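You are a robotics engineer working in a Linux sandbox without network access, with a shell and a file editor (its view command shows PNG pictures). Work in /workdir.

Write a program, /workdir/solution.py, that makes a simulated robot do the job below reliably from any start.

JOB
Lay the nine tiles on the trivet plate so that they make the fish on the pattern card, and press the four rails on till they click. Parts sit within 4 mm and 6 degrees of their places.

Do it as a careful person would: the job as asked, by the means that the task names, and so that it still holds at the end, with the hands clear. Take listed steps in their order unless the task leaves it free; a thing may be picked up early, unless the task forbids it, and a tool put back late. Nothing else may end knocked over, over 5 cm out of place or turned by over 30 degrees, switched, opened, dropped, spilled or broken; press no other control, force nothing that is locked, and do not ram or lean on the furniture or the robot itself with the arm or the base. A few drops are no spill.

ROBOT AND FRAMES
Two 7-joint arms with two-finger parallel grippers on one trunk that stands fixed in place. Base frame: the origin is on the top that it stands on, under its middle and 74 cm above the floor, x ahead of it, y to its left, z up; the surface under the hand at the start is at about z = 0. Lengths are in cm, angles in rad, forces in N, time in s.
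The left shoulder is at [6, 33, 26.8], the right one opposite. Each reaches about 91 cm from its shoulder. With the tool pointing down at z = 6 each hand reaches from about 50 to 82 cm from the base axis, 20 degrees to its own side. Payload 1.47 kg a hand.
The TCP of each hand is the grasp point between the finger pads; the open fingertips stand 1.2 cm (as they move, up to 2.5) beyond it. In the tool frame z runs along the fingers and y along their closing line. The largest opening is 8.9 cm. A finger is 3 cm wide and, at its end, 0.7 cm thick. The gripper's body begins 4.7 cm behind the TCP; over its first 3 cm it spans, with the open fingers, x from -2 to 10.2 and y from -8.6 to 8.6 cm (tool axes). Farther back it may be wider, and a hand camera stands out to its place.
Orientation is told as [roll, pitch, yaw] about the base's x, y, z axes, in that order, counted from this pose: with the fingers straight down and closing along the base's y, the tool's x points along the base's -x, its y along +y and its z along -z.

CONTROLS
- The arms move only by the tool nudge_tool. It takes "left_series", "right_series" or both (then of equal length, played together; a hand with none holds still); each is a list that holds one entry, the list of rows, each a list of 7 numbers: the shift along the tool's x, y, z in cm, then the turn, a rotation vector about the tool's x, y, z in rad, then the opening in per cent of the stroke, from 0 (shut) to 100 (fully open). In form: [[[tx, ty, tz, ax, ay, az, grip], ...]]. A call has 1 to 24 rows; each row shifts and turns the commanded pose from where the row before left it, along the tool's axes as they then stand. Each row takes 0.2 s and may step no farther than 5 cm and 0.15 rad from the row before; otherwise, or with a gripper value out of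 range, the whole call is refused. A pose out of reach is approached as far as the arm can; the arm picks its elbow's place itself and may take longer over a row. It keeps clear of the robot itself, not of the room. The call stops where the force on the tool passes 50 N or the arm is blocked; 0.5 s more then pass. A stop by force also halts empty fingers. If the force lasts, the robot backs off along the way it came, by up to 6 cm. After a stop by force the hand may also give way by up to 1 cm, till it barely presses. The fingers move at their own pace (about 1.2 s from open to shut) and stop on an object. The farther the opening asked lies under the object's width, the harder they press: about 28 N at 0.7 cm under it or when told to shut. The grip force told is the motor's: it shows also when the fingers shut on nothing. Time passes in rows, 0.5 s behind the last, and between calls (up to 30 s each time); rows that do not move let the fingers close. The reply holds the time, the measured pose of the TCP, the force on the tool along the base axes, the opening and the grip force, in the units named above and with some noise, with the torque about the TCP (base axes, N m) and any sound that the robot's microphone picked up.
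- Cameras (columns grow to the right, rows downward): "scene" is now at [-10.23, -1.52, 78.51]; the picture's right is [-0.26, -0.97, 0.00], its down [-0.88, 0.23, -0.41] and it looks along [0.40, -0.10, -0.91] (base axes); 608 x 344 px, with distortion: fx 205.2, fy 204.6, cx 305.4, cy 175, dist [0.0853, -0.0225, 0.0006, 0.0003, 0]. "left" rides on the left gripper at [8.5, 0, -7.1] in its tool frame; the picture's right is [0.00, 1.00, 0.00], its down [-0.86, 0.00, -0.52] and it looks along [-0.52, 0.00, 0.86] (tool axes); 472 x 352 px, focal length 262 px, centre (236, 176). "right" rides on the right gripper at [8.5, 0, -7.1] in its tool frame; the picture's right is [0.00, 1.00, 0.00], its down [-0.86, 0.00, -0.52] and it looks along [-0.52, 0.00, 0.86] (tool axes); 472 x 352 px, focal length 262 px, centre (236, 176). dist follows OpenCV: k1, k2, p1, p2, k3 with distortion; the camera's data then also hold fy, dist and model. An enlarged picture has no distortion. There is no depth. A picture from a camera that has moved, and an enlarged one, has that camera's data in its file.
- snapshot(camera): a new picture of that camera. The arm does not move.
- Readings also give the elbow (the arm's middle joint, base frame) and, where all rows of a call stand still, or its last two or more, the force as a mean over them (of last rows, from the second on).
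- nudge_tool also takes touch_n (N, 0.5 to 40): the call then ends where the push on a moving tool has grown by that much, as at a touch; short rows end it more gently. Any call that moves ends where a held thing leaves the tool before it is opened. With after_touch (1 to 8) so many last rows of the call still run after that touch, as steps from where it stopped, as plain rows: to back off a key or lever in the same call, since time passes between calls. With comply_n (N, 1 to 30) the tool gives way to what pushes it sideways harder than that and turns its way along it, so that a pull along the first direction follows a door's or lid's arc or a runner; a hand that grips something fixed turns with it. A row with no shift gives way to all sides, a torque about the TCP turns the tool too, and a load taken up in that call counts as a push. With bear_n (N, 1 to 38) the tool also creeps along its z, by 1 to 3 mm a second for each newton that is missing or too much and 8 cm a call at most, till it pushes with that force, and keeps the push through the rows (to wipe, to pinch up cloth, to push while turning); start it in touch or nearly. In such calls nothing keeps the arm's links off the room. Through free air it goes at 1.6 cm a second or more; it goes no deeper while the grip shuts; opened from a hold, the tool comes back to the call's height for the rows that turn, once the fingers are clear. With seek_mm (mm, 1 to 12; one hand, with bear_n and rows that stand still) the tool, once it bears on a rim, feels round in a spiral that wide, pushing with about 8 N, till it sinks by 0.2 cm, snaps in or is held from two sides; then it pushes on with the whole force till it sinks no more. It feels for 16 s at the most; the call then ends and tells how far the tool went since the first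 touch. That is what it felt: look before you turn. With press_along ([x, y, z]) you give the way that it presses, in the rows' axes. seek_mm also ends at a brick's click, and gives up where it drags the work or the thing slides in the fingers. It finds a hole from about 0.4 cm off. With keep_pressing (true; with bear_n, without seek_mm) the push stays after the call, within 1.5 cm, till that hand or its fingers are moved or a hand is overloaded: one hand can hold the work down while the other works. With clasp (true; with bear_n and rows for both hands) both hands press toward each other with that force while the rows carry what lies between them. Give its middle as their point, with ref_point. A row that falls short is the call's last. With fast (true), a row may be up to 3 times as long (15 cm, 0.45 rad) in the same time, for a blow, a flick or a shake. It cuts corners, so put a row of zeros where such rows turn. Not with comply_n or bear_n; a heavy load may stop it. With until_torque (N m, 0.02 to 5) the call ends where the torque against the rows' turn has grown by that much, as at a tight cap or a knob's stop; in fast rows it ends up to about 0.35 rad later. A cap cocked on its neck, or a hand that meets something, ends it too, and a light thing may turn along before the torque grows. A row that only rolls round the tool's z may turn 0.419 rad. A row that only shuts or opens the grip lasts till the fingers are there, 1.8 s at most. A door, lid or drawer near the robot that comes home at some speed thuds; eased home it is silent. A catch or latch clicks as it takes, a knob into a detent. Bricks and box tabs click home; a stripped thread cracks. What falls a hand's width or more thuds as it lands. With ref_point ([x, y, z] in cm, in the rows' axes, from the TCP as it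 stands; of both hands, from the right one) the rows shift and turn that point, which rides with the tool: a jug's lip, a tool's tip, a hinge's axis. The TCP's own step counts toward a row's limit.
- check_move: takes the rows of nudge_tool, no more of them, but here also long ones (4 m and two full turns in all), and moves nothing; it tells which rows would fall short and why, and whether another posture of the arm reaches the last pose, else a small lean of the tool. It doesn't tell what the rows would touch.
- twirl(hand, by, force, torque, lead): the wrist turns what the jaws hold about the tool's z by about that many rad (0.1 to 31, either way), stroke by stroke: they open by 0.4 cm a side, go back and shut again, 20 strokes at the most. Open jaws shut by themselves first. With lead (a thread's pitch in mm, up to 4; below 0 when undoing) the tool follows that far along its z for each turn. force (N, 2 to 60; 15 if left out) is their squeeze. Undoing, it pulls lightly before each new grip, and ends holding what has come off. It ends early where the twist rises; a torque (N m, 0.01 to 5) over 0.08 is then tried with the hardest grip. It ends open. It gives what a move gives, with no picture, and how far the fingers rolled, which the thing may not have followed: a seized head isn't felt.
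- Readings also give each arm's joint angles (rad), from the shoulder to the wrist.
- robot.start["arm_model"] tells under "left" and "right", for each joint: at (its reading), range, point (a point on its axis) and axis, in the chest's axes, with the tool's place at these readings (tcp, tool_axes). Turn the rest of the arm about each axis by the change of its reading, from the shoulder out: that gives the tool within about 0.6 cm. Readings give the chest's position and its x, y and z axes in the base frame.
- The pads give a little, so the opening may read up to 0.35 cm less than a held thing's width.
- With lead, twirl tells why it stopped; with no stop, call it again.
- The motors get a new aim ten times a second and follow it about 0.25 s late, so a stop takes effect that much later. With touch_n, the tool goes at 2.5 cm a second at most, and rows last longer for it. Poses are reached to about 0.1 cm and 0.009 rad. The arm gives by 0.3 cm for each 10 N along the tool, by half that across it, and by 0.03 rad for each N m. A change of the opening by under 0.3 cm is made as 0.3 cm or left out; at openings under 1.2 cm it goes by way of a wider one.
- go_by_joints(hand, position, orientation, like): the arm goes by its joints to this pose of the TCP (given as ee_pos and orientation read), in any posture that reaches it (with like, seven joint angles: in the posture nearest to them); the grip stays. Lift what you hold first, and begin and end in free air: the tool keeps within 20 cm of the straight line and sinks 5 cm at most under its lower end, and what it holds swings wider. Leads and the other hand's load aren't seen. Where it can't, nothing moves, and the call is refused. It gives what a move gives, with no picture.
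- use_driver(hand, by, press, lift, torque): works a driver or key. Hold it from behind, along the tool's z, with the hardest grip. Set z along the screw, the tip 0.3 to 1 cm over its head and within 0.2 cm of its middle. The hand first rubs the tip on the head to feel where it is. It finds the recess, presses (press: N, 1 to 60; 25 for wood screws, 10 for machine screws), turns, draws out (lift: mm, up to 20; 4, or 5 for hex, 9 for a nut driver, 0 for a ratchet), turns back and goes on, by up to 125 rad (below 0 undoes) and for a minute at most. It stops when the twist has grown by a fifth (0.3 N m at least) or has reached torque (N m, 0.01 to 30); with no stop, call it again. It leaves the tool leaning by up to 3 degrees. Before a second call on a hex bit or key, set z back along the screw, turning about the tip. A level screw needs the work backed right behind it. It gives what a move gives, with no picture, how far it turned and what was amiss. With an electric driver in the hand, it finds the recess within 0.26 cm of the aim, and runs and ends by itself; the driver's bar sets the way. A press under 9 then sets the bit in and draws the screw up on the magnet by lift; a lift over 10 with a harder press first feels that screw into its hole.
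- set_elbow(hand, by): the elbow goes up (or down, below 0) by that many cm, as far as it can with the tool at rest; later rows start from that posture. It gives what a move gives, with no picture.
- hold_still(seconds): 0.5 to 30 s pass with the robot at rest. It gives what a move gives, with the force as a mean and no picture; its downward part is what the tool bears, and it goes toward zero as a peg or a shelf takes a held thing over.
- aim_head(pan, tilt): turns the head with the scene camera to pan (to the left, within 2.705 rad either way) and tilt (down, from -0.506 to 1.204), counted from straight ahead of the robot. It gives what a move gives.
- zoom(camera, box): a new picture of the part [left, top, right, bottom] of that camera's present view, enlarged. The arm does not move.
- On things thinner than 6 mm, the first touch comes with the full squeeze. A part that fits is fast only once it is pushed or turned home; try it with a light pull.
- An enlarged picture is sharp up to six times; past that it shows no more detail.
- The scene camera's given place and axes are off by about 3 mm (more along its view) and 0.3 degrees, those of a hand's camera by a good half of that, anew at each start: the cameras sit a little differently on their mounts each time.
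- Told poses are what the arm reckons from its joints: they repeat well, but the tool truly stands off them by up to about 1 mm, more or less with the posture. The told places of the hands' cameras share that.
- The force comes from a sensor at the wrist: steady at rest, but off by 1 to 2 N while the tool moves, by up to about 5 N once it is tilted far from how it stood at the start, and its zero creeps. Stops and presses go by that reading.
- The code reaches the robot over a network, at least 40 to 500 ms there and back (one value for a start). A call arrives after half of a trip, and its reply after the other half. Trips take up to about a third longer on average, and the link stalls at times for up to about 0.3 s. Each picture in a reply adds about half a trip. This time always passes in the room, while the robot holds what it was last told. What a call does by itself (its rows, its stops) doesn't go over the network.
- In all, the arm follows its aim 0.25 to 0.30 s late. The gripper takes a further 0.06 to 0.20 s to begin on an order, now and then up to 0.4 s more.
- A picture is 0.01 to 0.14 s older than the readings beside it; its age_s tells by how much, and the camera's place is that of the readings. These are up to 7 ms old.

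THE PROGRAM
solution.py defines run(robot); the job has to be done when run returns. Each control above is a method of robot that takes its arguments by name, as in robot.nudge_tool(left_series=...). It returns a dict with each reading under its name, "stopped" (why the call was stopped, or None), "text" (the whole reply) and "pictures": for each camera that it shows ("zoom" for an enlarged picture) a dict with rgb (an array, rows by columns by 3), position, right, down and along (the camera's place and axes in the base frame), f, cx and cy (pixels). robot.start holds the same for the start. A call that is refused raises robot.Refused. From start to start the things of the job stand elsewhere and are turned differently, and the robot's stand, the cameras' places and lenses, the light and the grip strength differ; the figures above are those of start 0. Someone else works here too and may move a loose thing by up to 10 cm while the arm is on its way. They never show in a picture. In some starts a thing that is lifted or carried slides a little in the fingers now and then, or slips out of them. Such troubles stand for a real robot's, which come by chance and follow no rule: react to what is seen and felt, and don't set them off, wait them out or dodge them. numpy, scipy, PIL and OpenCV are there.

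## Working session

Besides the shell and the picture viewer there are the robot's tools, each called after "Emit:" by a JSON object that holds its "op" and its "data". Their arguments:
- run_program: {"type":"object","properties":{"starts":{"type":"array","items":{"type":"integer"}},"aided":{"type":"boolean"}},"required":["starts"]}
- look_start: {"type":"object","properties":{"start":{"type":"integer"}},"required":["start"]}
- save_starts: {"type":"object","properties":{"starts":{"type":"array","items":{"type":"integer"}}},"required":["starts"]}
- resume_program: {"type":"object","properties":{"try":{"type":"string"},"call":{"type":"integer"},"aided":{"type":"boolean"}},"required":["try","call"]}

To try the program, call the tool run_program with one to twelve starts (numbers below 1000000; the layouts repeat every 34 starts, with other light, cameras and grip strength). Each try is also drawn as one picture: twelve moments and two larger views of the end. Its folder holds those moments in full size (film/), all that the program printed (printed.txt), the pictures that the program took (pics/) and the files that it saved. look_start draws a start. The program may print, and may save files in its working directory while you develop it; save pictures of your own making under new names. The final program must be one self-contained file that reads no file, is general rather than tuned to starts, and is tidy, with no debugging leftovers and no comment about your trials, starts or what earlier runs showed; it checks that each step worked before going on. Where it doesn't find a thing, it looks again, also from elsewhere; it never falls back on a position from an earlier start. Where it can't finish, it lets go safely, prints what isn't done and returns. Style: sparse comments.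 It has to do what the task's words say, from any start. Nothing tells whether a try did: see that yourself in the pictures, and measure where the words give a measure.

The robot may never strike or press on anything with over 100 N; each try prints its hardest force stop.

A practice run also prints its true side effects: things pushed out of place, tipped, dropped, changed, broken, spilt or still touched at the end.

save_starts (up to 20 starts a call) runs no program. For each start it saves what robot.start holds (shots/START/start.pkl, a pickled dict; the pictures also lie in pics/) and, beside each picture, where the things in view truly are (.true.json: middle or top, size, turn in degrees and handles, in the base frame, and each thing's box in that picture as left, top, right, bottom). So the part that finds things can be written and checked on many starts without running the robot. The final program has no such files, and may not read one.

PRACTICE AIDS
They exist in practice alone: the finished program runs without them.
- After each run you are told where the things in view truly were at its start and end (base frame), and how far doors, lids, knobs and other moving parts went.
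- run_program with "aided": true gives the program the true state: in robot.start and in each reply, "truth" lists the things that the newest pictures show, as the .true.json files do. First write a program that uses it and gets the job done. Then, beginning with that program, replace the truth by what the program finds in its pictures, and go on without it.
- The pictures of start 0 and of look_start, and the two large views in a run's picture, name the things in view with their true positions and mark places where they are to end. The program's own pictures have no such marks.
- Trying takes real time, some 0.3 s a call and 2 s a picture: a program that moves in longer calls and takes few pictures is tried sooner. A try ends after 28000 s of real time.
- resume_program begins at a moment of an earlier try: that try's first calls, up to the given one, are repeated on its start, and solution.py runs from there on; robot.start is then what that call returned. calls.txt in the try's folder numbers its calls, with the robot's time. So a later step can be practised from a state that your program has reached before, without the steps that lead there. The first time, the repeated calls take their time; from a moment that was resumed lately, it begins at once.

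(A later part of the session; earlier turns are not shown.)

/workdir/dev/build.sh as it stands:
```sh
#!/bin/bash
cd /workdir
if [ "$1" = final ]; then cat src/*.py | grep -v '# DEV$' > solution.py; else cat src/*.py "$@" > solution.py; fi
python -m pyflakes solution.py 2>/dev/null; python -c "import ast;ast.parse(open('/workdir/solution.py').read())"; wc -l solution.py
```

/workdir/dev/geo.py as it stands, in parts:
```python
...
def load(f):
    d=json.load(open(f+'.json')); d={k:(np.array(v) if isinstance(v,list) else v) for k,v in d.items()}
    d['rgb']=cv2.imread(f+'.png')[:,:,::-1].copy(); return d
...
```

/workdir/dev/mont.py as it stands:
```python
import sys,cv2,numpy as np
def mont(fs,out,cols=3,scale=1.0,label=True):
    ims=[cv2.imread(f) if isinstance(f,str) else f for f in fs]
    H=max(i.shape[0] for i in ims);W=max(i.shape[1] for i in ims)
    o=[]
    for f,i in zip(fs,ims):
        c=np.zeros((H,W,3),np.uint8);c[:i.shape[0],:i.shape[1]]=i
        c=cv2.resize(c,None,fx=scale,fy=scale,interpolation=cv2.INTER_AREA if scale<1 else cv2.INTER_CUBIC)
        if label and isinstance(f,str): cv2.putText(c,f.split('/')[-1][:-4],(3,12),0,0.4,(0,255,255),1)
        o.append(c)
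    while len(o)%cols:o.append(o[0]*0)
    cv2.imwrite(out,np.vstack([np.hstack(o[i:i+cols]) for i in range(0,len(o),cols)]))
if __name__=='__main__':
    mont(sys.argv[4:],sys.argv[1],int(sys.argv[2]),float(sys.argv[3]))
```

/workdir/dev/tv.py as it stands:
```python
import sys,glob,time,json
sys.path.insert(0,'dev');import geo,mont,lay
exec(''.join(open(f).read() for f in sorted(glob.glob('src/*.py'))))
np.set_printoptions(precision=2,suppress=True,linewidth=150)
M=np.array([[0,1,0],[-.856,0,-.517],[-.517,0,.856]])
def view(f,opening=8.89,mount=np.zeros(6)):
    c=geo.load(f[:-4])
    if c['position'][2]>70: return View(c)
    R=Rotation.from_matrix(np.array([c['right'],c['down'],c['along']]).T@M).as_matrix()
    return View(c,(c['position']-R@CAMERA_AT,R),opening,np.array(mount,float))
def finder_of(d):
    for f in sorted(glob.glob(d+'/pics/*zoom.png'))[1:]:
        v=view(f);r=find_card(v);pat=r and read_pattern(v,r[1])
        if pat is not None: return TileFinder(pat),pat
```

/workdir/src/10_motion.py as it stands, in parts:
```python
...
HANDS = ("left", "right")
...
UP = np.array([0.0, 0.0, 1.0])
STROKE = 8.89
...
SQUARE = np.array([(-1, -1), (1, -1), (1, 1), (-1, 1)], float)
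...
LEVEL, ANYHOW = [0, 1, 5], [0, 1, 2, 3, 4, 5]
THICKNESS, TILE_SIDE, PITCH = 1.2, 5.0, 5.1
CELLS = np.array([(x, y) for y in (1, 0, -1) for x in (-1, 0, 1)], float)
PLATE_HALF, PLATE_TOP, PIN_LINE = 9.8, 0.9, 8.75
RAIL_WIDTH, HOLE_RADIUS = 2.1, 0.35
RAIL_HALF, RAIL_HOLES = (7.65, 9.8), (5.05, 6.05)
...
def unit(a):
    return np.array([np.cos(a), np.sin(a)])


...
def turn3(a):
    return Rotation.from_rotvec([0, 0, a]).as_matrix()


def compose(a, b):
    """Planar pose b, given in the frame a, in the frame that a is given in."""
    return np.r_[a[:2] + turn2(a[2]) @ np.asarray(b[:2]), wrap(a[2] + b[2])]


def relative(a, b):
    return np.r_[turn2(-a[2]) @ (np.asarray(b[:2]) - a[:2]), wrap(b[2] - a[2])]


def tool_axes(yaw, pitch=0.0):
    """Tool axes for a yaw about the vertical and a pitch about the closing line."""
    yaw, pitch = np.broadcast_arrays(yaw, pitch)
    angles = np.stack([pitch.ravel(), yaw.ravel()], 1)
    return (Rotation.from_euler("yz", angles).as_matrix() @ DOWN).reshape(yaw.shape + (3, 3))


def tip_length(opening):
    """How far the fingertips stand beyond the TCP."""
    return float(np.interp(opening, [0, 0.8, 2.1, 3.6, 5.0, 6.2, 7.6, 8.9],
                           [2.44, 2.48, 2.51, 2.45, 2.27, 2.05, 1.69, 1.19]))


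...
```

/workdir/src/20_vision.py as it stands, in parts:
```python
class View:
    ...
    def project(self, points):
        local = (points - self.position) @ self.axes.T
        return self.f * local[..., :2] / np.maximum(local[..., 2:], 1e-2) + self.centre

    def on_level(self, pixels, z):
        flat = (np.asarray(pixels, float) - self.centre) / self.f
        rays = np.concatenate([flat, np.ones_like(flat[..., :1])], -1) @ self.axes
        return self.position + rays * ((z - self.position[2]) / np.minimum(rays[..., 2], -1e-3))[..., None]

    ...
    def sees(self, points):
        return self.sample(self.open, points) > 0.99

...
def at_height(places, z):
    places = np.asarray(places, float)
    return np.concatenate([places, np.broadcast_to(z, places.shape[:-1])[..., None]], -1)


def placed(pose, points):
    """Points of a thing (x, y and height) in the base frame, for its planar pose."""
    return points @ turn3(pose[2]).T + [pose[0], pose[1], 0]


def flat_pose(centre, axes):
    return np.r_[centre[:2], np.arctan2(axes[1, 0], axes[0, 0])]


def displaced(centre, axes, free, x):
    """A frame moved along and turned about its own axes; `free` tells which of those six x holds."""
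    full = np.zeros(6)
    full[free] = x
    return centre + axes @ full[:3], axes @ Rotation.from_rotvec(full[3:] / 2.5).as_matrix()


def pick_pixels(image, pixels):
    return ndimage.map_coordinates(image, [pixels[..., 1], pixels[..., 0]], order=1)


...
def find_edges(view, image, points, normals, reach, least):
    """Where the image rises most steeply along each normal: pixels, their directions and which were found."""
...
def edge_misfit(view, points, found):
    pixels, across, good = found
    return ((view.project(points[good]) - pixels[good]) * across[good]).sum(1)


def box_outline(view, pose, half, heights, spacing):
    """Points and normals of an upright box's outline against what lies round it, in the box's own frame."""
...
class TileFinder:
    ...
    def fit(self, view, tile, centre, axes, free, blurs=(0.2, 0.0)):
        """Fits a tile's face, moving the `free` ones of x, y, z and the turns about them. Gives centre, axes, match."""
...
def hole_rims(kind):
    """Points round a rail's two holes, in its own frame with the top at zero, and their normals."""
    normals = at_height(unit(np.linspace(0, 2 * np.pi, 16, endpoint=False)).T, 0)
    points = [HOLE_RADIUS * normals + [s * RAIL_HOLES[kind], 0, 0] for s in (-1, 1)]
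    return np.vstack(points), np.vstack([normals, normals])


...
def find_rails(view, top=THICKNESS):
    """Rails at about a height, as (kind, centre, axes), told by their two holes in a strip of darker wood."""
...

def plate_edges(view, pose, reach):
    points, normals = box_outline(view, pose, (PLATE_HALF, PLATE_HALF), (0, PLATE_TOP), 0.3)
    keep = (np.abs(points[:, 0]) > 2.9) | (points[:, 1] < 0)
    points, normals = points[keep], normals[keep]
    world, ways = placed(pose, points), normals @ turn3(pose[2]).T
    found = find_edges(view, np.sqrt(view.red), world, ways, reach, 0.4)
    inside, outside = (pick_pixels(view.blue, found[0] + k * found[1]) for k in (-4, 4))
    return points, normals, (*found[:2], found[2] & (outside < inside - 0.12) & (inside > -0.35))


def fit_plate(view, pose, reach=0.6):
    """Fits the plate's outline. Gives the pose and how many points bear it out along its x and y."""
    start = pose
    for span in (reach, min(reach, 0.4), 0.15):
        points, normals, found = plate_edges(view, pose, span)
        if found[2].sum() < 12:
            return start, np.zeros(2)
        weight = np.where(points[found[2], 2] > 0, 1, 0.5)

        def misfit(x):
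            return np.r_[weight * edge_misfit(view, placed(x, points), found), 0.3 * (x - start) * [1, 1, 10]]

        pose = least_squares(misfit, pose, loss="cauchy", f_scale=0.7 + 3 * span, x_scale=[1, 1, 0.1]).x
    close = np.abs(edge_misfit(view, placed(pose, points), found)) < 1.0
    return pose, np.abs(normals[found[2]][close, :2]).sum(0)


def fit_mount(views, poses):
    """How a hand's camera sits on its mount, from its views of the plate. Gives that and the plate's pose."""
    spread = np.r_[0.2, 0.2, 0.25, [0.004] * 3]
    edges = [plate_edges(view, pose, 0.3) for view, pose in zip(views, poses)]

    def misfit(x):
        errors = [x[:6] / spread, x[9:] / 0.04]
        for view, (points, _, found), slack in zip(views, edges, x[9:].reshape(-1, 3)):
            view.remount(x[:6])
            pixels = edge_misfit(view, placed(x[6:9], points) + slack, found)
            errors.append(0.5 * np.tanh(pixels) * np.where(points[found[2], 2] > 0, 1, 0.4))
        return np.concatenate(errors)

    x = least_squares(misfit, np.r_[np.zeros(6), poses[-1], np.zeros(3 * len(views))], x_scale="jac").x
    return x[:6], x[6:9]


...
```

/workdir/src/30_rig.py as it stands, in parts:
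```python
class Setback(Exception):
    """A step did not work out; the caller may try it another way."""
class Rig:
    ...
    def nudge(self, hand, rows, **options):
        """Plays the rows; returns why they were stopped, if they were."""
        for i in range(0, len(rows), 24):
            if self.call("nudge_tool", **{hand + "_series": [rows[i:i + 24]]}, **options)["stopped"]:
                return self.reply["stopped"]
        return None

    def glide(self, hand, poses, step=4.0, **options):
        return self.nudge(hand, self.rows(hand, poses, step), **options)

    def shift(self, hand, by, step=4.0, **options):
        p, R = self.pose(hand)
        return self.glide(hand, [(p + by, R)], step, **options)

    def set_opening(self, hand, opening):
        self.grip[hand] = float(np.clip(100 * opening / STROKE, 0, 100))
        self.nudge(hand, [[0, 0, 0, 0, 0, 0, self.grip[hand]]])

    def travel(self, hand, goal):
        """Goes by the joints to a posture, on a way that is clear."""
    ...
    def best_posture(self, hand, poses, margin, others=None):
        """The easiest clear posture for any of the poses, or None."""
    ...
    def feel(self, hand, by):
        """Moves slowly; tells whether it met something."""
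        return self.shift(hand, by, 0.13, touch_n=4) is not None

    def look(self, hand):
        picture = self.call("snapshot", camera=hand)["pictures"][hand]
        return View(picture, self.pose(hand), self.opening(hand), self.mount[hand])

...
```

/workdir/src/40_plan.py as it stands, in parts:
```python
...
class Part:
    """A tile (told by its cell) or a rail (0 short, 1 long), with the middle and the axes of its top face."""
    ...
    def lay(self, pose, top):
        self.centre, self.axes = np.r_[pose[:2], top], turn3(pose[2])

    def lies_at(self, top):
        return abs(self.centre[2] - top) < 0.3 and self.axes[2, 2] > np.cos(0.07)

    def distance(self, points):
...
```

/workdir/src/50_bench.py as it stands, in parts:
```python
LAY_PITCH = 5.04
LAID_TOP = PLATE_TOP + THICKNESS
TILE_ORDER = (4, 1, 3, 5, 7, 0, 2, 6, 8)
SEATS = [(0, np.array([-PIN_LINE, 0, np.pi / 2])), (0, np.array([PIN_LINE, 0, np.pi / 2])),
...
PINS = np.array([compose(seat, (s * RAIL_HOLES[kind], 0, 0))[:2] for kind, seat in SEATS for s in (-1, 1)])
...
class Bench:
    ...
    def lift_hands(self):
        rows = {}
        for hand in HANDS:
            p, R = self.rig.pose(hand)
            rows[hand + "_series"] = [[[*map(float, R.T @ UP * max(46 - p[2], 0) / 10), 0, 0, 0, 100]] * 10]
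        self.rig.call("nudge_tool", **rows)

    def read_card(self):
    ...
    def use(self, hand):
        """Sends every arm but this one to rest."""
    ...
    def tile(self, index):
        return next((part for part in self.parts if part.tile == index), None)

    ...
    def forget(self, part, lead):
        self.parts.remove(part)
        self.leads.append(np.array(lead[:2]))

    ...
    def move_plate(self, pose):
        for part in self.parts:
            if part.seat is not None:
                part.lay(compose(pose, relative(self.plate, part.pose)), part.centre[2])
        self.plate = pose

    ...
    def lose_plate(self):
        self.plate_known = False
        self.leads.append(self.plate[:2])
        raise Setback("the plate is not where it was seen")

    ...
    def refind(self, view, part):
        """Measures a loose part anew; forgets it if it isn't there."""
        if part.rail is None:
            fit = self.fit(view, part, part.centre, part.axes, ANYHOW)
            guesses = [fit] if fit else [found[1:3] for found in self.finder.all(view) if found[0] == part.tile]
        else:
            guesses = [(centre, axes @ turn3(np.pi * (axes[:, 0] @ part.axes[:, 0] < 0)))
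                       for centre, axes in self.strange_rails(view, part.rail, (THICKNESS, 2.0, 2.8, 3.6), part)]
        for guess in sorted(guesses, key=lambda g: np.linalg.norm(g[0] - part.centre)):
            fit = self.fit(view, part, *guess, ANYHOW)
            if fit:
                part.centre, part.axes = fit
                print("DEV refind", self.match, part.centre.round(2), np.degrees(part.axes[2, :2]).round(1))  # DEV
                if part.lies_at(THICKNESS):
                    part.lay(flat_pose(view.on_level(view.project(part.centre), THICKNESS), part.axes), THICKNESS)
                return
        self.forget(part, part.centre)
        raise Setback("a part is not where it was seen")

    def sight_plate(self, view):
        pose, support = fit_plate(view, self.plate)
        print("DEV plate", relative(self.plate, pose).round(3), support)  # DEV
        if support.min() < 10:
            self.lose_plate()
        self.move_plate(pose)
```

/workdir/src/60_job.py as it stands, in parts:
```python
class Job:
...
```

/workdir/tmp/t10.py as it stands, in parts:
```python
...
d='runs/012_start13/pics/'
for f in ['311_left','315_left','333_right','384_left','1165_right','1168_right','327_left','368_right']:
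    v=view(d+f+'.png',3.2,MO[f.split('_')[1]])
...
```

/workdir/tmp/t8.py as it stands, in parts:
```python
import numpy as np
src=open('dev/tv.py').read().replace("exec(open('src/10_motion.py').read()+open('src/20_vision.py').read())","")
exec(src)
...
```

View /workdir/tmp/m.png

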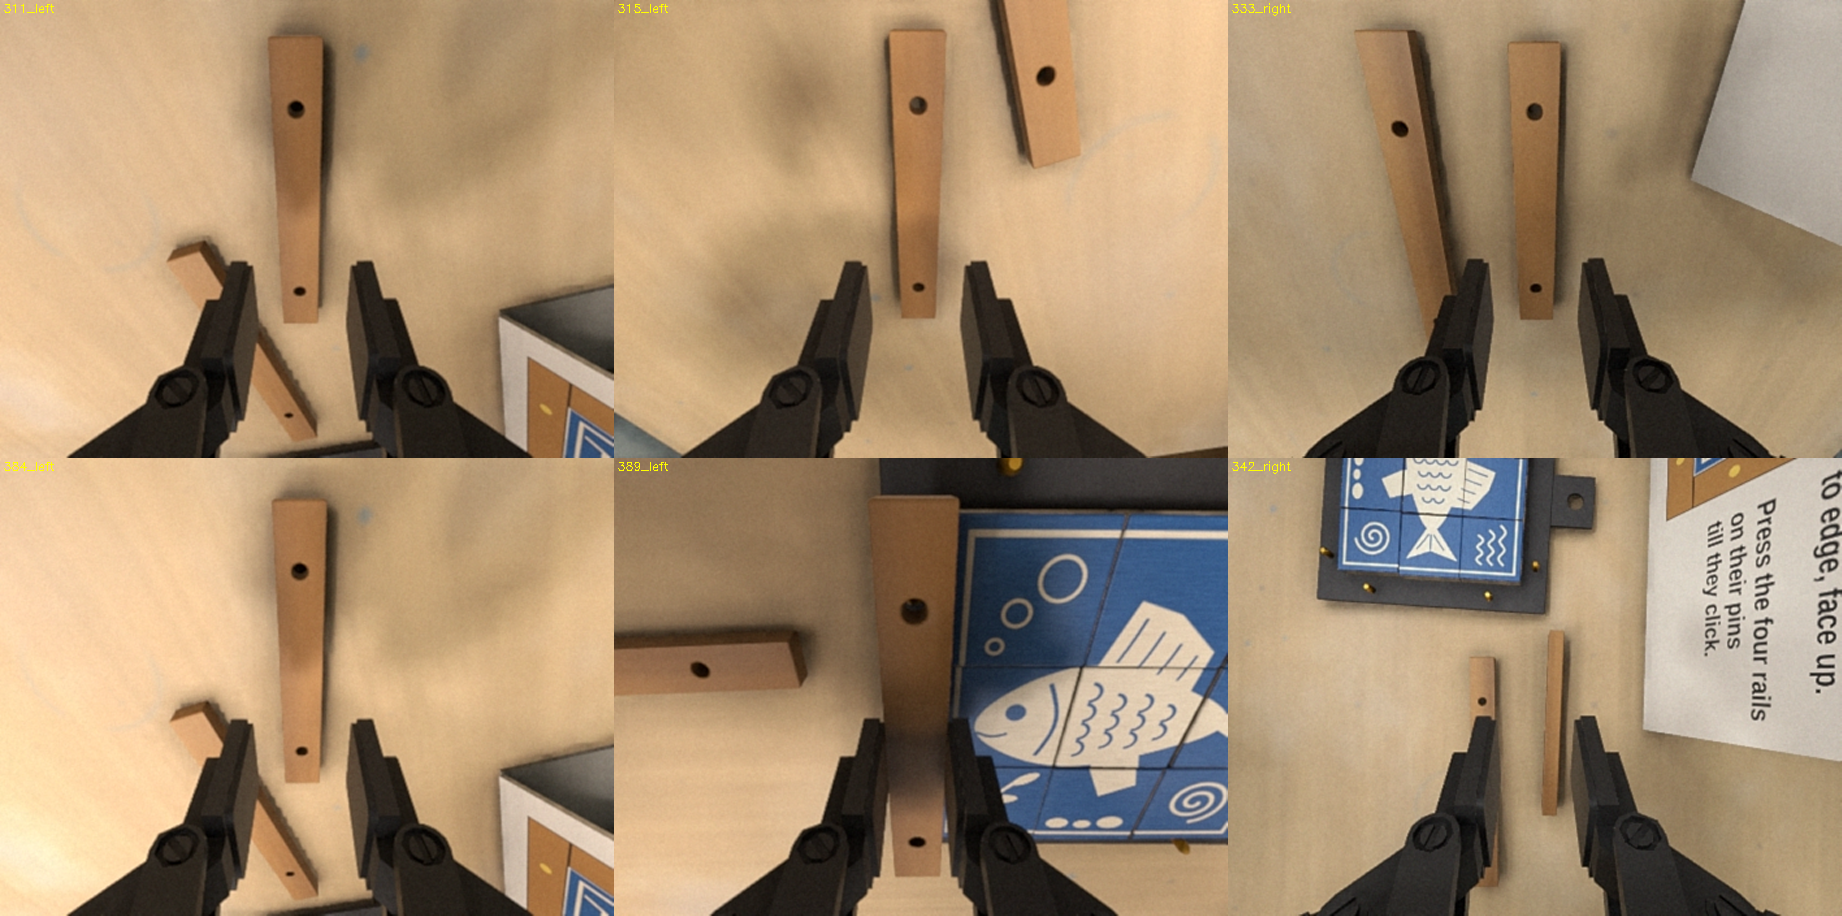

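```bash
cd /workdir; cat > tmp/t11.py <<'E'
exec(open('dev/tv.py').read())
MO={'left':[-0.2266,0.1419,0.3582,-0.0023,-0.0048,-0.0007],'right':[0.0081,-0.0431,-0.1019,-0.0022,-0.0022,0.0002]}
d='runs/012_start13/pics/'
import re
print([l for l in open('runs/012_start13/printed.txt') if 'mount' in l])
P=np.array([float(x) for x in re.findall(r'\[([^\]]*)\]',[l for l in open('runs/012_start13/printed.txt') if 'mount' in l][0])[1].split()])
rows=[]
for f in ['021_left','024_left','081_right','087_right']:
    v=view(d+f+'.png',8.89,MO[f.split('_')[1]])
    pose,s=fit_plate(v,P)
    row=[]
    for pin in PINS:
        c=v.project(placed(pose,np.r_[pin,1.5])).round().astype(int)
        im=np.pad(v.rgb,((30,30),(30,30),(0,0)))[c[1]+14:c[1]+46,c[0]+14:c[0]+46]
        im=cv2.resize(im,None,fx=6,fy=6,interpolation=cv2.INTER_CUBIC) if im.shape[:2]==(32,32) else np.zeros((192,192,3))
        im=np.clip(255*(np.clip(im,0,255)/255)**.7,0,255).astype(np.uint8).copy()
        for z,r in((.9,.3),(1.9,.3),(2.1,.19)):
            for q in v.project(placed(pose,at_height(pin+r*unit(np.linspace(0,6.28,14)).T,z))):
                cv2.circle(im,tuple(((q-c+16+.5)*6-.5).round().astype(int).tolist()),1,(0,255,0),-1)
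        row.append(im)
    rows.append(np.hstack(row))
from PIL import Image
Image.fromarray(np.vstack(rows)).save('tmp/m.png')
E
python tmp/t11.py; python dev/mont.py tmp/m2.png 2 1.5 runs/012_start13/pics/{021_left,081_right}.png
```

```text
['DEV mount left 4 [-0.2266  0.1419  0.3582 -0.0023 -0.0048 -0.0007] [ 37.89  -15.716  -1.618]\n', 'DEV mount right 4 [ 0.0081 -0.0431 -0.1019 -0.0022 -0.0022  0.0002] [ 37.929 -15.83   -1.614]\n']
```

View /workdir/tmp/m.png

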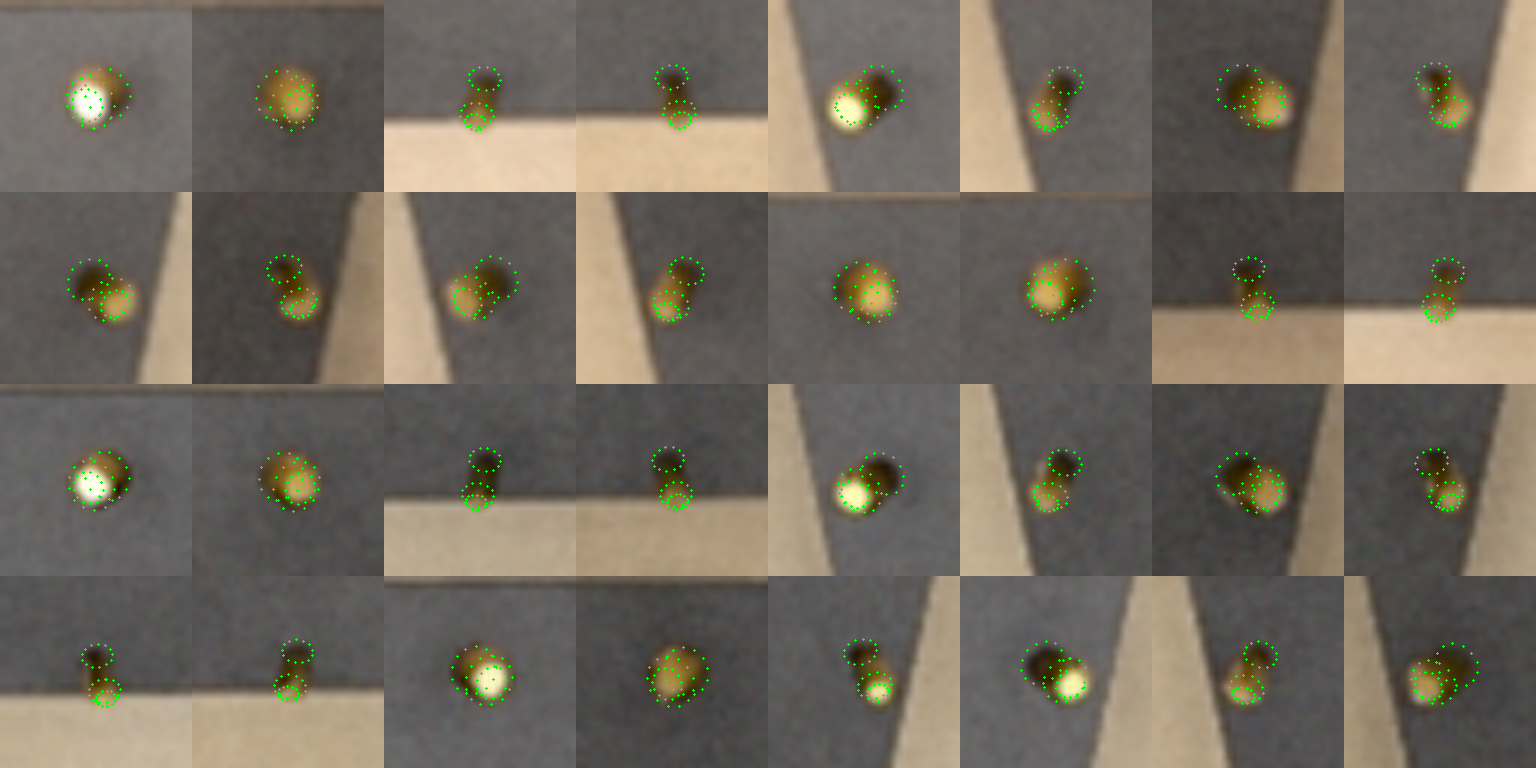

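View /workdir/tmp/m2.png

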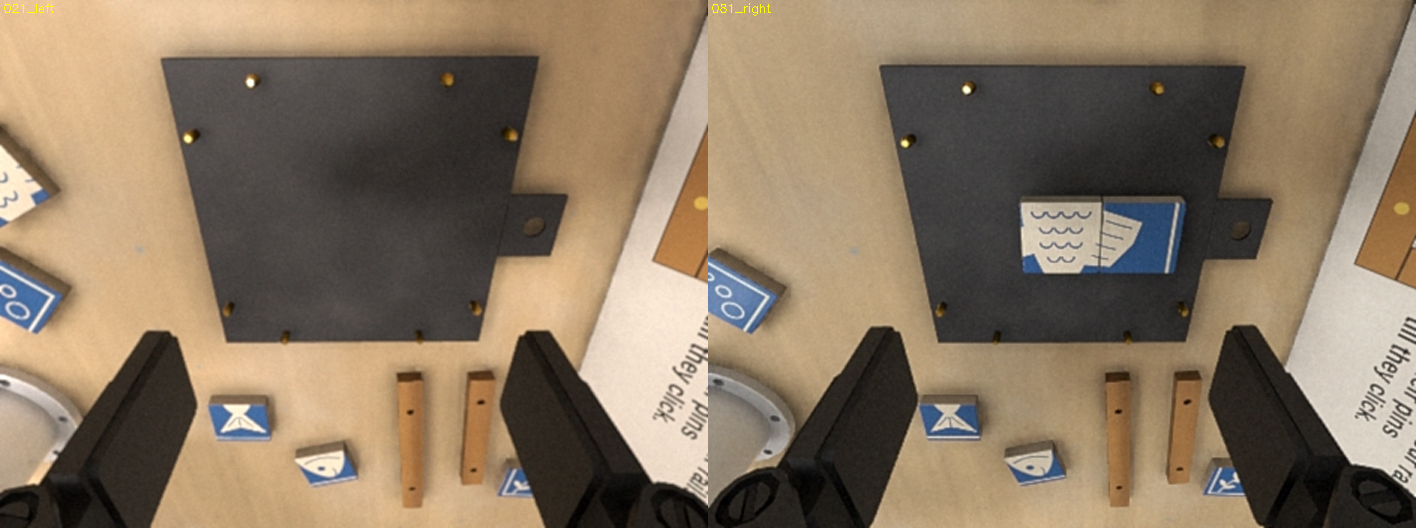

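```bash
cd /workdir; python - <<'E'
import re
s=open('src/20_vision.py').read()
old=s[s.index("def plate_edges"):s.index("def fit_mount")]
new='''def plate_edges(view, pose, reach):
    points, normals = box_outline(view, pose, (PLATE_HALF, PLATE_HALF), (0, PLATE_TOP), 0.3)
    keep = (np.abs(points[:, 0]) > 2.9) | (points[:, 1] < 0)
    points, normals = points[keep], normals[keep]
    world, ways = placed(pose, points), normals @ turn3(pose[2]).T
    found = find_edges(view, np.sqrt(view.red), world, ways, reach, 0.4)
    inside, outside = (pick_pixels(view.blue, found[0] + k * found[1]) for k in (-4, 4))
    steep = ((world - view.position) * ways).sum(1) < 1.4 * view.position[2]
    return points, normals, (*found[:2], found[2] & steep & (outside < inside - 0.12) & (inside > -0.35))


def fit_plate(view, pose, reach=0.6):
    """Fits the plate's outline. Gives the pose and how many points bear it out along its x and y."""
    start = pose
    for span in (reach, min(reach, 0.4), 0.15):
        points, normals, found = plate_edges(view, pose, span)
        if found[2].sum() < 12:
            return start, np.zeros(2)
        weight = np.where(points[found[2], 2] > 0, 1, 0.5)

        def misfit(x):
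            return np.r_[weight * edge_misfit(view, placed(x, points), found), 0.3 * (x - start) * [1, 1, 10]]

        pose = least_squares(misfit, pose, loss="cauchy", f_scale=0.7 + 3 * span, x_scale=[1, 1, 0.1]).x
    close = np.abs(edge_misfit(view, placed(pose, points), found)) < 1.0
    return pose, np.abs(normals[found[2]][close, :2]).sum(0)


def register(view, pose, marks, pixels, edge_weight):
    """The plate's pose by its edges and by marks on it; corrects the camera's height and tilt to suit."""
    centre, axes = np.r_[pose[:2], LAID_TOP], turn3(pose[2])
    points, _, found = plate_edges(view, pose, 0.25)
    weight = edge_weight * np.where(points[found[2], 2] > 0, 1, 0.4)

    def misfit(x):
        c, R = displaced(centre, axes, ANYHOW, x)
        errors = np.r_[edge_misfit(view, c + (points - LAID_TOP * UP) @ R.T, found),
                       (view.project(c + (marks - LAID_TOP * UP) @ R.T) - pixels).ravel()]
        softened = np.sign(errors) * np.sqrt(np.log1p((errors / 0.8) ** 2))
        return np.r_[softened * np.r_[weight, np.ones(pixels.size)], x / [1, 1, 0.12, 0.012, 0.012, 0.1]]

    c, R = displaced(centre, axes, ANYHOW, least_squares(misfit, np.zeros(6), x_scale=0.01).x)
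    pose = flat_pose(c, R)
    back = turn3(pose[2]) @ R.T
    view.position, view.axes = np.r_[c[:2], LAID_TOP] + back @ (view.position - c), view.axes @ back.T
    return pose


'''
s=s.replace(old,new)
open('src/20_vision.py','w').write(s)
s=open('src/10_motion.py').read()
s=s.replace("RAIL_WIDTH, HOLE_RADIUS","LAID_TOP = PLATE_TOP + THICKNESS\nRAIL_WIDTH, HOLE_RADIUS")
open('src/10_motion.py','w').write(s)
s=open('src/50_bench.py').read()
s=s.replace("LAID_TOP = PLATE_TOP + THICKNESS\n","")
old=s[s.index("    def sight_plate"):]
new='''    def laid(self):
        return [part for part in self.parts if part.seat is not None]

    def sight_laid(self, view):
        fits = [(part, self.fit(view, part, part.centre, part.axes, LEVEL)) for part in self.laid()]
        return [(part, *fit) for part, fit in fits if fit]

    def sight_plate(self, view, edge_weight=0.25):
        """Measures the plate by the parts that lie on it and by its edges."""
        sighted = self.sight_laid(view)
        marks, pixels = np.zeros((0, 3)), np.zeros((0, 2))
        for part, centre, axes in sighted:
            spots = at_height(1.8 * SQUARE if part.rail is None else [(s * RAIL_HOLES[part.rail], 0) for s in (-1, 1)], 0)
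            spots = spots[view.sees(centre + spots @ axes.T)]
            marks = np.vstack([marks, placed(relative(self.plate, part.pose), spots) + LAID_TOP * UP])
            pixels = np.vstack([pixels, view.project(centre + spots @ axes.T)])
        pose, support = fit_plate(view, self.plate)
        if support.min() < 10 or edge_weight < 1 and len(sighted) > 1:
            if not sighted:
                self.lose_plate()
            shifts = [centre[:2] - part.centre[:2] for part, centre, _ in sighted]
            pose = self.plate + np.r_[np.median(shifts, axis=0), 0]
        z = view.position[2]  # DEV
        pose = register(view, pose, marks, pixels, edge_weight)
        print("DEV plate", (relative(self.plate, pose) * [10, 10, 57.3]).round(1), support, len(marks), round(view.position[2] - z, 2))  # DEV
        self.move_plate(pose)

    def overview(self, hand):
        """A view of the whole plate from above."""
        rig = self.rig
        self.use(hand)
        for height in (17, 23, 29):
            yaws = self.plate[2] + np.arange(4) * np.pi / 2
            q = rig.best_posture(hand, [(np.r_[self.plate[:2] - 3 * unit(a), height], tool_axes(a)) for a in yaws], 2.5)
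            if q is not None:
                rig.set_opening(hand, STROKE)
                rig.travel(hand, q)
                return rig.look(hand)
        raise Setback("there is no room to look at the plate")

    def chart(self, hand):
        """Measures where the laid parts lie on the plate."""
        view = self.overview(hand)
        self.sight_plate(view, 1.0)
        for part, centre, axes in self.sight_laid(view):
            part.centre, part.axes = centre, axes
        print("DEV chart", *[f"{p.tile}:{((relative(self.plate, p.pose) - p.seat) * [10, 10, 57.3]).round(1)}" for p in self.laid()])  # DEV
        return view
'''
s=s.replace(old,new)
open('src/50_bench.py','w').write(s)
E
cat > tmp/t12.py <<'E'
exec(open('dev/tv.py').read())
MO={'left':[-0.2266,0.1419,0.3582,-0.0023,-0.0048,-0.0007],'right':[0.0081,-0.0431,-0.1019,-0.0022,-0.0022,0.0002]}
d='runs/012_start13/pics/'
P=np.array([37.89,-15.716,-1.618])
finder,_=finder_of('runs/012_start13')
for f in ['021_left','024_left','026_left','029_left','081_right','084_right','087_right','089_right']:
    v=view(d+f+'.png',8.89,MO[f.split('_')[1]])
    pose,s=fit_plate(v,P);z=v.position[2]
    t=time.time()
    p2=register(v,pose,np.zeros((0,3)),np.zeros((0,2)),1.0)
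    o=''
    if 'right' in f:
        for k in (4,1):
            c,a,m=finder.fit(v,k,placed(p2,np.r_[5.04*CELLS[k],2.1]),turn3(p2[2]),LEVEL)
            o+=str((relative(p2,flat_pose(c,a))-np.r_[5.04*CELLS[k],0])*[10,10,57.3])
    print(f,s,(pose-P)*[10,10,57.3],(p2-P)*[10,10,57.3],round(v.position[2]-z,2),o,round(time.time()-t,2))
E
python tmp/t12.py
```

```text
021_left [121.  95.] [ 0.1  -0.15  0.06] [ 0.27 -0.2   0.04] -0.05  0.01
024_left [111. 101.] [-0.02  0.    0.02] [ 0.19 -0.09  0.03] -0.02  0.01
026_left [121.  95.] [ 0.01 -0.09  0.04] [-0.02 -0.09  0.03] -0.06  0.01
029_left [112.  92.] [ 0.12  0.17 -0.01] [ 0.38  0.19 -0.01] -0.03  0.01
081_right [122.  95.] [ 0.25 -1.09  0.23] [ 0.37 -1.2   0.21] 0.0 [ 0.15 -0.93 -0.04][ 0.35 -0.23  0.08] 0.04
084_right [114. 103.] [ 0.61 -1.02  0.22] [ 0.76 -0.95  0.21] -0.01 [-0.09 -0.75  0.02][0.   0.26 0.37] 0.04
087_right [121.  95.] [ 0.42 -1.27  0.25] [ 0.3  -1.14  0.23] -0.01 [-0.3  -0.82  0.05][-0.09 -0.09 -0.08] 0.03
089_right [113. 100.] [ 0.39 -1.19  0.18] [ 0.73 -1.33  0.16] -0.02 [-0.21 -1.52  0.05][ 0.01 -0.85 -0.02] 0.04
```

```bash
cd /workdir; cat > tmp/t13.py <<'E'
exec(open('dev/tv.py').read())
MO={'left':[-0.2266,0.1419,0.3582,-0.0023,-0.0048,-0.0007],'right':[0.0081,-0.0431,-0.1019,-0.0022,-0.0022,0.0002]}
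d='runs/012_start13/pics/'
def fr(view, kind, centre, axes, free, img, reach=0.5,mode=0):
    rims, rim_normals = hole_rims(kind)
    for span in (reach, 0.2, 0.12):
        outline, normals = box_outline(view, flat_pose(centre, axes), (RAIL_HALF[kind], RAIL_WIDTH / 2), (-THICKNESS, 0), 0.5)
        sides = find_edges(view, img[0], centre + outline @ axes.T, normals @ axes.T, span, img[1])
        holes = find_edges(view, view.red, centre + rims @ axes.T, rim_normals @ axes.T, min(span, 0.3), 4)
        n=len(free)
        def misfit(x):
            c, R = displaced(centre, axes, free, x[:n])
            w=np.where(outline[sides[2],2]<0,0.1,0.3)
            o=outline+ (normals*x[n]*(np.abs(normals[:,1:2])) if mode==1 else 0)
            return np.r_[w * (edge_misfit(view, c + o @ R.T, sides)+(x[n] if mode==0 else 0)), edge_misfit(view, c + rims @ R.T, holes)+x[n+1], x[:n],0.1*x[n:]]
        x = least_squares(misfit, np.zeros(n+2), loss="cauchy", f_scale=0.5).x
        centre, axes = displaced(centre, axes, free, x[:n])
    return centre,axes,x[n:]
for f in ['311_left','315_left','333_right','384_left','1165_right','1168_right','327_left','368_right']:
    v=view(d+f+'.png',3.2,MO[f.split('_')[1]])
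    for kind,c,a in find_rails(v):
        o=''
        for img,mode in (((v.cool,2.5),0),((v.cool,2.5),1),((v.blue,0.02),0),((v.blue,0.02),1)):
            c2,a2,b=fr(v,kind,c,a,[0,1,2,4,5],img,mode=mode)
            o+='| z %.2f pitch %4.1f y %5.2f %s'%(c2[2],np.degrees(a2[2,0]),((c2-c)@a)[1],b)
        print(f,kind,o)
E
python tmp/t13.py
```

```text
311_left 0 | z 1.34 pitch -1.2 y  0.00 [ 0.41 -0.25]| z 1.31 pitch -0.9 y  0.00 [ 0.03 -0.24]| z 1.41 pitch -1.6 y  0.01 [ 0.6  -0.26]| z 1.33 pitch -1.1 y  0.01 [ 0.04 -0.24]
315_left 0 | z 1.43 pitch  1.6 y -0.00 [ 0.14 -0.11]| z 1.43 pitch  1.6 y -0.00 [ 0.01 -0.11]| z 1.48 pitch  2.0 y  0.01 [ 0.35 -0.11]| z 1.43 pitch  1.6 y  0.01 [ 0.03 -0.1 ]
333_right 0 | z 1.41 pitch  1.6 y  0.00 [ 0.22 -0.13]| z 1.41 pitch  1.6 y  0.00 [ 0.01 -0.13]| z 1.47 pitch  2.0 y -0.01 [ 0.43 -0.13]| z 1.42 pitch  1.7 y -0.01 [ 0.03 -0.12]
384_left 0 | z 1.30 pitch -1.2 y -0.00 [ 0.39 -0.27]| z 1.28 pitch -1.1 y -0.00 [ 0.03 -0.27]| z 1.36 pitch -1.7 y  0.01 [ 0.59 -0.3 ]| z 1.30 pitch -1.3 y  0.01 [ 0.05 -0.29]
1165_right 1 | z 1.50 pitch  2.1 y -0.00 [ 0.27 -0.13]| z 1.51 pitch  2.1 y -0.00 [ 0.01 -0.13]| z 1.55 pitch  2.3 y -0.01 [ 0.41 -0.14]| z 1.52 pitch  2.2 y -0.01 [ 0.03 -0.14]
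1168_right 1 | z 1.42 pitch  1.5 y -0.00 [ 0.35 -0.11]| z 1.40 pitch  1.4 y -0.00 [ 0.02 -0.11]| z 1.46 pitch  1.8 y -0.01 [ 0.51 -0.12]| z 1.40 pitch  1.4 y -0.01 [ 0.04 -0.11]
327_left 0 | z 1.10 pitch  0.9 y -0.03 [ 0.52 -0.52]| z 1.12 pitch  1.3 y -0.03 [ 0.05 -0.52]| z 1.08 pitch  0.3 y -0.02 [ 0.71 -0.52]| z 1.12 pitch  0.5 y -0.02 [ 0.08 -0.52]
368_right 1 | z 1.09 pitch -0.5 y -0.02 [ 0.14 -0.42]| z 1.15 pitch -0.7 y -0.02 [ 0.   -0.42]| z 1.15 pitch -0.9 y -0.02 [ 0.09 -0.42]| z 1.20 pitch -1.1 y -0.02 [-0.   -0.42]
```

```bash
cd /workdir; python - <<'E'
s=open('src/40_plan.py').read()
s=s.replace('''        return abs(self.centre[2] - top) < 0.3 and self.axes[2, 2] > np.cos(0.07)
''','''        return abs(self.centre[2] - top) < (0.3 if self.rail is None else 0.45) and self.axes[2, 2] > np.cos(0.065)
''')
open('src/40_plan.py','w').write(s)
s=open('src/50_bench.py').read()
old=s[s.index("                if part.lies_at(THICKNESS):\n"):s.index("                return\n        self.forget(part, part.centre)")]
new='''                for top in (THICKNESS, LAID_TOP):
                    if part.lies_at(top):
                        part.lay(flat_pose(view.on_level(view.project(part.centre), top), part.axes), top)
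                        part.centre, part.axes = self.fit(view, part, part.centre, part.axes, LEVEL) or fit
                        break
'''
s=s.replace(old,new)
open('src/50_bench.py','w').write(s)
E
cat > dev/e7.py <<'E'


def prep(robot):
    job=Job(robot);b=job.bench;rig=job.rig
    b.lift_hands();b.read_card()
    rig.mount["left"]=np.array([-0.2266,0.1419,0.3582,-0.0023,-0.0048,-0.0007]);rig.mount["right"]=np.array([0.0081,-0.0431,-0.1019,-0.0022,-0.0022,0.0002])
    b.calibrated=set(HANDS);b.plate=np.array([37.89,-15.716,-1.618]);b.plate_known=True
    for k in range(9):
        p=Part(None,None,tile=k);p.seat=np.r_[LAY_PITCH*CELLS[k],0];p.lay(compose(b.plate,p.seat),LAID_TOP);b.parts.append(p)
    return job,b,rig

def drag(job,hand,part,by,force,opening):
    rig,b=job.rig,job.bench
    poses=[(part.centre+5*UP,tool_axes(part.pose[2]+k*np.pi/2)) for k in range(4)]
    rig.set_opening(hand,opening)
    rig.travel(hand,rig.best_posture(hand,poses,2))
    R=rig.pose(hand)[1]
    rig.glide(hand,[(part.centre+(tip_length(opening)+0.4)*UP,R)])
    t=rig.feel(hand,-0.8*UP)
    print("touch",t,rig.pose(hand)[0][2]-tip_length(opening)-LAID_TOP,rig.state[hand+"_contact_force"])
    p,R=rig.pose(hand)
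    rows=rig.rows(hand,[(p+turn3(b.plate[2])@np.r_[by[:2],0],turn3(by[2])@R)],0.08,0.02)
    s=rig.nudge(hand,[[0]*6+[rig.grip[hand]]]*2+rows,**({"bear_n":force} if force else {}))
    p2,R2=rig.pose(hand)
    print("dragged",s,(turn3(-b.plate[2])@(p2-p)).round(2),np.degrees(Rotation.from_matrix(R2@R.T).as_rotvec()).round(1),rig.state[hand+"_contact_force"])
    rig.shift(hand,2*UP)
    b.chart(hand)

def run(robot):
    job,b,rig=prep(robot)
    b.chart("left");b.chart("right");b.chart("left")
    drag(job,"left",b.tile(0),np.array([-.3,.3,0]),5,2.4)
    drag(job,"left",b.tile(0),np.array([0,0,0.1]),5,2.4)
    drag(job,"left",b.tile(0),np.array([.3,-.3,-0.1]),None,2.4)
    drag(job,"left",b.tile(3),np.array([.2,0,0]),10,2.4)
    drag(job,"left",b.tile(5),np.array([-.2,0,0]),None,2.4)
E
dev/build.sh dev/e7.py
```

```text
1574 solution.py
```

Emit:
{"op": "resume_program", "data": {"try": "runs/012_start13", "call": 269}}

```text
start 13: the program ran to its end; ended at 521 s after 82 calls; force stops 0; side effects: none; picture: runs/014_start13/film.png
truly, at the start (base frame, cm): trivet plate middle [39.8, -15.9, 1.0], turned -93.0 degrees; sgraffito tile middle [13.9, -19.7, 0.6], turned -136.0 degrees; sgraffito tile middle [36.8, 29.8, 0.6], turned 133.0 degrees; sgraffito tile middle [16.8, 16.0, 0.6], turned 105.0 degrees; sgraffito tile middle [34.1, -41.8, 0.6], turned 104.0 degrees; sgraffito tile middle [16.6, -11.3, 0.6], turned -66.0 degrees; sgraffito tile middle [27.0, -34.4, 0.6], turned -93.0 degrees; sgraffito tile middle [54.2, -45.3, 0.6], turned -7.0 degrees; sgraffito tile middle [33.1, 17.4, 0.6], turned 162.0 degrees; sgraffito tile middle [18.3, 6.0, 0.6], turned -149.0 degrees; long rail middle [40.5, 7.3, 0.6], turned -90.0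 degrees; short rail middle [47.2, 17.5, 0.6], turned 161.0 degrees; long rail middle [42.4, -39.6, 0.6], turned -88.0 degrees; short rail middle [48.3, -37.6, 0.6], turned 3.0 degrees; pattern card middle [65.9, -14.9, 13.3], turned -91.0 degrees
truly, at the end (base frame, cm): trivet plate middle [39.8, -15.9, 1.0], turned -93.0 degrees; sgraffito tile middle [43.4, -11.1, 1.5], turned -93.0 degrees; sgraffito tile middle [43.0, -16.1, 1.5], turned -93.0 degrees; sgraffito tile middle [42.8, -21.1, 1.5], turned -92.0 degrees; sgraffito tile middle [38.2, -10.8, 1.5], turned -93.0 degrees; sgraffito tile middle [37.9, -15.8, 1.5], turned -93.0 degrees; sgraffito tile middle [37.8, -20.9, 1.5], turned -92.0 degrees; sgraffito tile middle [33.3, -8.3, 2.2], turned -92.0 degrees; sgraffito tile middle [32.9, -15.4, 1.5], turned -93.0 degrees; sgraffito tile middle [32.6, -20.5, 1.5], turned -93.0 degrees; long rail middle [40.5, 7.3, 0.6], turned -90.0 degrees; short rail middle [47.2, 17.5, 0.6], turned 161.0 degrees; long rail middle [42.4, -39.6, 0.6], turned -88.0 degrees; short rail middle [48.0, -37.6, 0.6], turned 2.0 degrees; pattern card middle [65.9, -14.9, 13.3], turned -91.0 degrees
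DEV plate [-0.4  0.  -0. ] [99. 93.] 32 -0.04
DEV chart 0:[-0.  -0.8 -0.4] 1:[ 0.2  0.5 -0.4] 2:[1.4 0.  0.4] 3:[-1.3 -1.1 -0.4] 4:[-0.5 -0.7  1. ] 5:[ 1.2 -0.1  0.3] 6:[ 0. -0.  0.] 7:[-1.2 -1.3  0.5] 8:[-0.4 -1.4  0.2]
DEV plate [1.3 0.9 0.2] [108.  95.] 32 -0.02
DEV chart 0:[-0.6 -0.5 -0.4] 1:[-0.1  0.6 -0.4] 2:[1.3 0.  0.2] 3:[-1.7 -1.  -0.3] 4:[-0.7 -0.6  1. ] 5:[ 1.1 -0.1  0.2] 6:[ 0. -0.  0.] 7:[-1.3 -1.   0.3] 8:[-0.5 -1.2  0.2]
DEV plate [-1.2 -1.5 -0.2] [102.  84.] 32 0.08
DEV chart 0:[-0.2 -0.7 -0.4] 1:[-0.   0.5 -0.3] 2:[1.3 0.1 0.3] 3:[-1.4 -1.1 -0.5] 4:[-0.7 -0.6  1. ] 5:[ 1.1 -0.2  0.4] 6:[ 0. -0.  0.] 7:[-1.3 -1.4  0.2] 8:[-0.5 -1.5  0.2]
touch True -0.017999999999999794 [-0.1, -0.1, 0.1]
dragged None [-0.12  0.24  0.02] [-0.2 -0.1 -0.1] [-1.3, -1.2, 5.1]
DEV plate [ 0.3  0.5 -0. ] [99. 89.] 32 -0.02
DEV chart 0:[-1.4  1.9 -0.4] 1:[ 0.3  0.4 -0.4] 2:[ 1.3 -0.1  0.4] 3:[-1.4 -1.2 -0.5] 4:[-0.7 -0.8  1. ] 5:[ 1.1 -0.3  0.3] 6:[ 0. -0.  0.] 7:[-1.3 -1.3  0.3] 8:[-0.5 -1.6  0.1]
touch True 0.02200000000000024 [-0.4, 0.0, 0.0]
dragged None [ 0.03  0.09 -0.01] [-0.1 -0.2  5.6] [0.1, 0.5, 5.5]
DEV plate [0.4 0.  0. ] [99. 92.] 32 -0.03
DEV chart 0:[-0.4  1.5  0.3] 1:[ 0.4  0.3 -0.5] 2:[ 1.3 -0.1  0.3] 3:[-1.4 -1.2 -0.5] 4:[-0.7 -0.8  0.9] 5:[ 1.1 -0.3  0.3] 6:[ 0. -0.  0.] 7:[-1.4 -1.3  0.2] 8:[-0.5 -1.5  0.1]
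touch True -0.008000000000000007 [-0.5, 0.4, -0.1]
dragged None [ 0.27 -0.27  0.03] [ 0.  -0.  -5.5] [-0.1, 0.0, -0.3]
DEV plate [ 0.1 -0.2 -0.1] [99. 95.] 32 -0.02
DEV chart 0:[0.2 1.5 0. ] 1:[ 0.4  0.3 -0.3] 2:[ 1.3 -0.2  0.3] 3:[-1.4 -1.3 -0.4] 4:[-0.7 -0.9  1. ] 5:[ 1.1 -0.4  0.3] 6:[ 0. -0.  0.] 7:[-1.3 -1.3  0.3] 8:[-0.5 -1.6  0.1]
touch True 0.02200000000000024 [-0.5, 0.3, 0.1]
dragged None [ 0.18  0.16 -0.01] [-0.  -0.1  0. ] [-2.0, 3.6, 10.5]
DEV plate [-0.1  0.9 -0. ] [106.  96.] 32 -0.03
DEV chart 0:[0.1 1.3 0.1] 1:[ 0.4  0.1 -0.3] 2:[ 1.2 -0.4  0.3] 3:[ 0.1 -0.2 -0.3] 4:[ 0.3 -1.  -0.3] 5:[ 1.  -0.5  0.3] 6:[ 0. -0.  0.] 7:[-1.3 -1.5  0.3] 8:[-0.5 -1.7  0.2]
touch True -0.008000000000000007 [-0.4, 0.5, -0.3]
dragged None [-0.25 -0.08  0.  ] [0. 0. 0.] [-0.1, -0.1, -0.2]
DEV plate [-0.4  1.3  0.1] [102.  78.] 32 -0.13
DEV chart 0:[0.1 1.1 0. ] 1:[ 0.4 -0.  -0.3] 2:[ 1.3 -0.2  0.4] 3:[ 0.1 -0.3 -0.3] 4:[ 0.3 -1.1 -0.3] 5:[ 1.2 -0.3  0.3] 6:[ 0. -0.  0.] 7:[-1.3 -1.5  0.1] 8:[-0.5 -1.8 -0. ]
```

```bash
cd /workdir; python - <<'E'
import json,glob
f=glob.glob('shots/13/pics/*scene*.true.json')[0]
d=json.load(open(f))
for t in (d if isinstance(d,list) else d.get('things',d)): print(t)
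E
ls runs/014_start13/pics | tr '\n' ' '; python dev/mont.py tmp/m.png 3 1.3 $(ls runs/014_start13/pics/*_left.png | sed -n '2,4p')
```

```text
{'name': 'trivet plate', 'centre': [39.8, -15.9, 1.0], 'size': [19.6, 23.2, 2.0], 'yaw': -93.0, 'tilt': 0, 'foot_top_z': [0.0, 2.1], 'box': [320, 127, 372, 177]}
{'name': 'sgraffito tile', 'centre': [13.9, -19.7, 0.6], 'size': [5.0, 5.0, 1.2], 'yaw': -136.0, 'tilt': 0, 'foot_top_z': [0.0, 1.2], 'box': [351, 203, 372, 223]}
{'name': 'sgraffito tile', 'centre': [36.8, 29.8, 0.6], 'size': [5.0, 5.0, 1.2], 'yaw': 133.0, 'tilt': 0, 'foot_top_z': [0.0, 1.2], 'box': [222, 148, 240, 164]}
{'name': 'sgraffito tile', 'centre': [16.8, 16.0, 0.6], 'size': [5.0, 5.0, 1.2], 'yaw': 105.0, 'tilt': 0, 'foot_top_z': [0.0, 1.2], 'box': [253, 195, 269, 213]}
{'name': 'sgraffito tile', 'centre': [34.1, -41.8, 0.6], 'size': [5.0, 5.0, 1.2], 'yaw': 104.0, 'tilt': 0, 'foot_top_z': [0.0, 1.2], 'box': [404, 156, 419, 168]}
{'name': 'sgraffito tile', 'centre': [16.6, -11.3, 0.6], 'size': [5.0, 5.0, 1.2], 'yaw': -66.0, 'tilt': 0, 'foot_top_z': [0.0, 1.2], 'box': [327, 196, 346, 214]}
{'name': 'sgraffito tile', 'centre': [27.0, -34.4, 0.6], 'size': [5.0, 5.0, 1.2], 'yaw': -93.0, 'tilt': 0, 'foot_top_z': [0.0, 1.2], 'box': [390, 173, 402, 186]}
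{'name': 'sgraffito tile', 'centre': [54.2, -45.3, 0.6], 'size': [5.0, 5.0, 1.2], 'yaw': -7.0, 'tilt': 0, 'foot_top_z': [0.0, 1.2], 'box': [406, 116, 420, 128]}
{'name': 'sgraffito tile', 'centre': [33.1, 17.4, 0.6], 'size': [5.0, 5.0, 1.2], 'yaw': 162.0, 'tilt': 0, 'foot_top_z': [0.0, 1.2], 'box': [253, 157, 270, 172]}
{'name': 'sgraffito tile', 'centre': [18.3, 6.0, 0.6], 'size': [5.0, 5.0, 1.2], 'yaw': -149.0, 'tilt': 0, 'foot_top_z': [0.0, 1.2], 'box': [280, 191, 298, 210]}
{'name': 'long rail', 'centre': [40.5, 7.3, 0.6], 'size': [19.6, 2.1, 1.2], 'yaw': -90.0, 'tilt': 0, 'foot_top_z': [0.0, 1.2], 'box': [264, 146, 312, 151]}
{'name': 'short rail', 'centre': [47.2, 17.5, 0.6], 'size': [2.1, 15.3, 1.2], 'yaw': 161.0, 'tilt': 0, 'foot_top_z': [0.0, 1.2], 'box': [246, 128, 283, 143]}
{'name': 'long rail', 'centre': [42.4, -39.6, 0.6], 'size': [19.6, 2.1, 1.2], 'yaw': -88.0, 'tilt': 0, 'foot_top_z': [0.0, 1.2], 'box': [378, 141, 430, 149]}
{'name': 'short rail', 'centre': [48.3, -37.6, 0.6], 'size': [2.1, 15.3, 1.2], 'yaw': 3.0, 'tilt': 0, 'foot_top_z': [0.0, 1.2], 'box': [378, 129, 416, 137]}
{'name': 'pattern card', 'centre': [65.9, -14.9, 13.3], 'size': [42.0, 19.3, 26.5], 'yaw': -91.0, 'tilt': 0, 'foot_top_z': [0.0, 26.5], 'box': [290, 34, 409, 120]}
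311_left.json 311_left.png 314_scene.json 314_scene.png 315_zoom.json 315_zoom.png 317_scene.json 317_scene.png 318_zoom.json 318_zoom.png 320_scene.json 320_scene.png 321_zoom.json 321_zoom.png 326_scene.json 326_scene.png 327_zoom.json 327_zoom.png 331_left.json 331_left.png 337_right.json 337_right.png 344_left.json 344_left.png 354_left.json 354_left.png 365_left.json 365_left.png 375_left.json 375_left.png 386_left.json 386_left.png 396_left.json 396_left.png 
```

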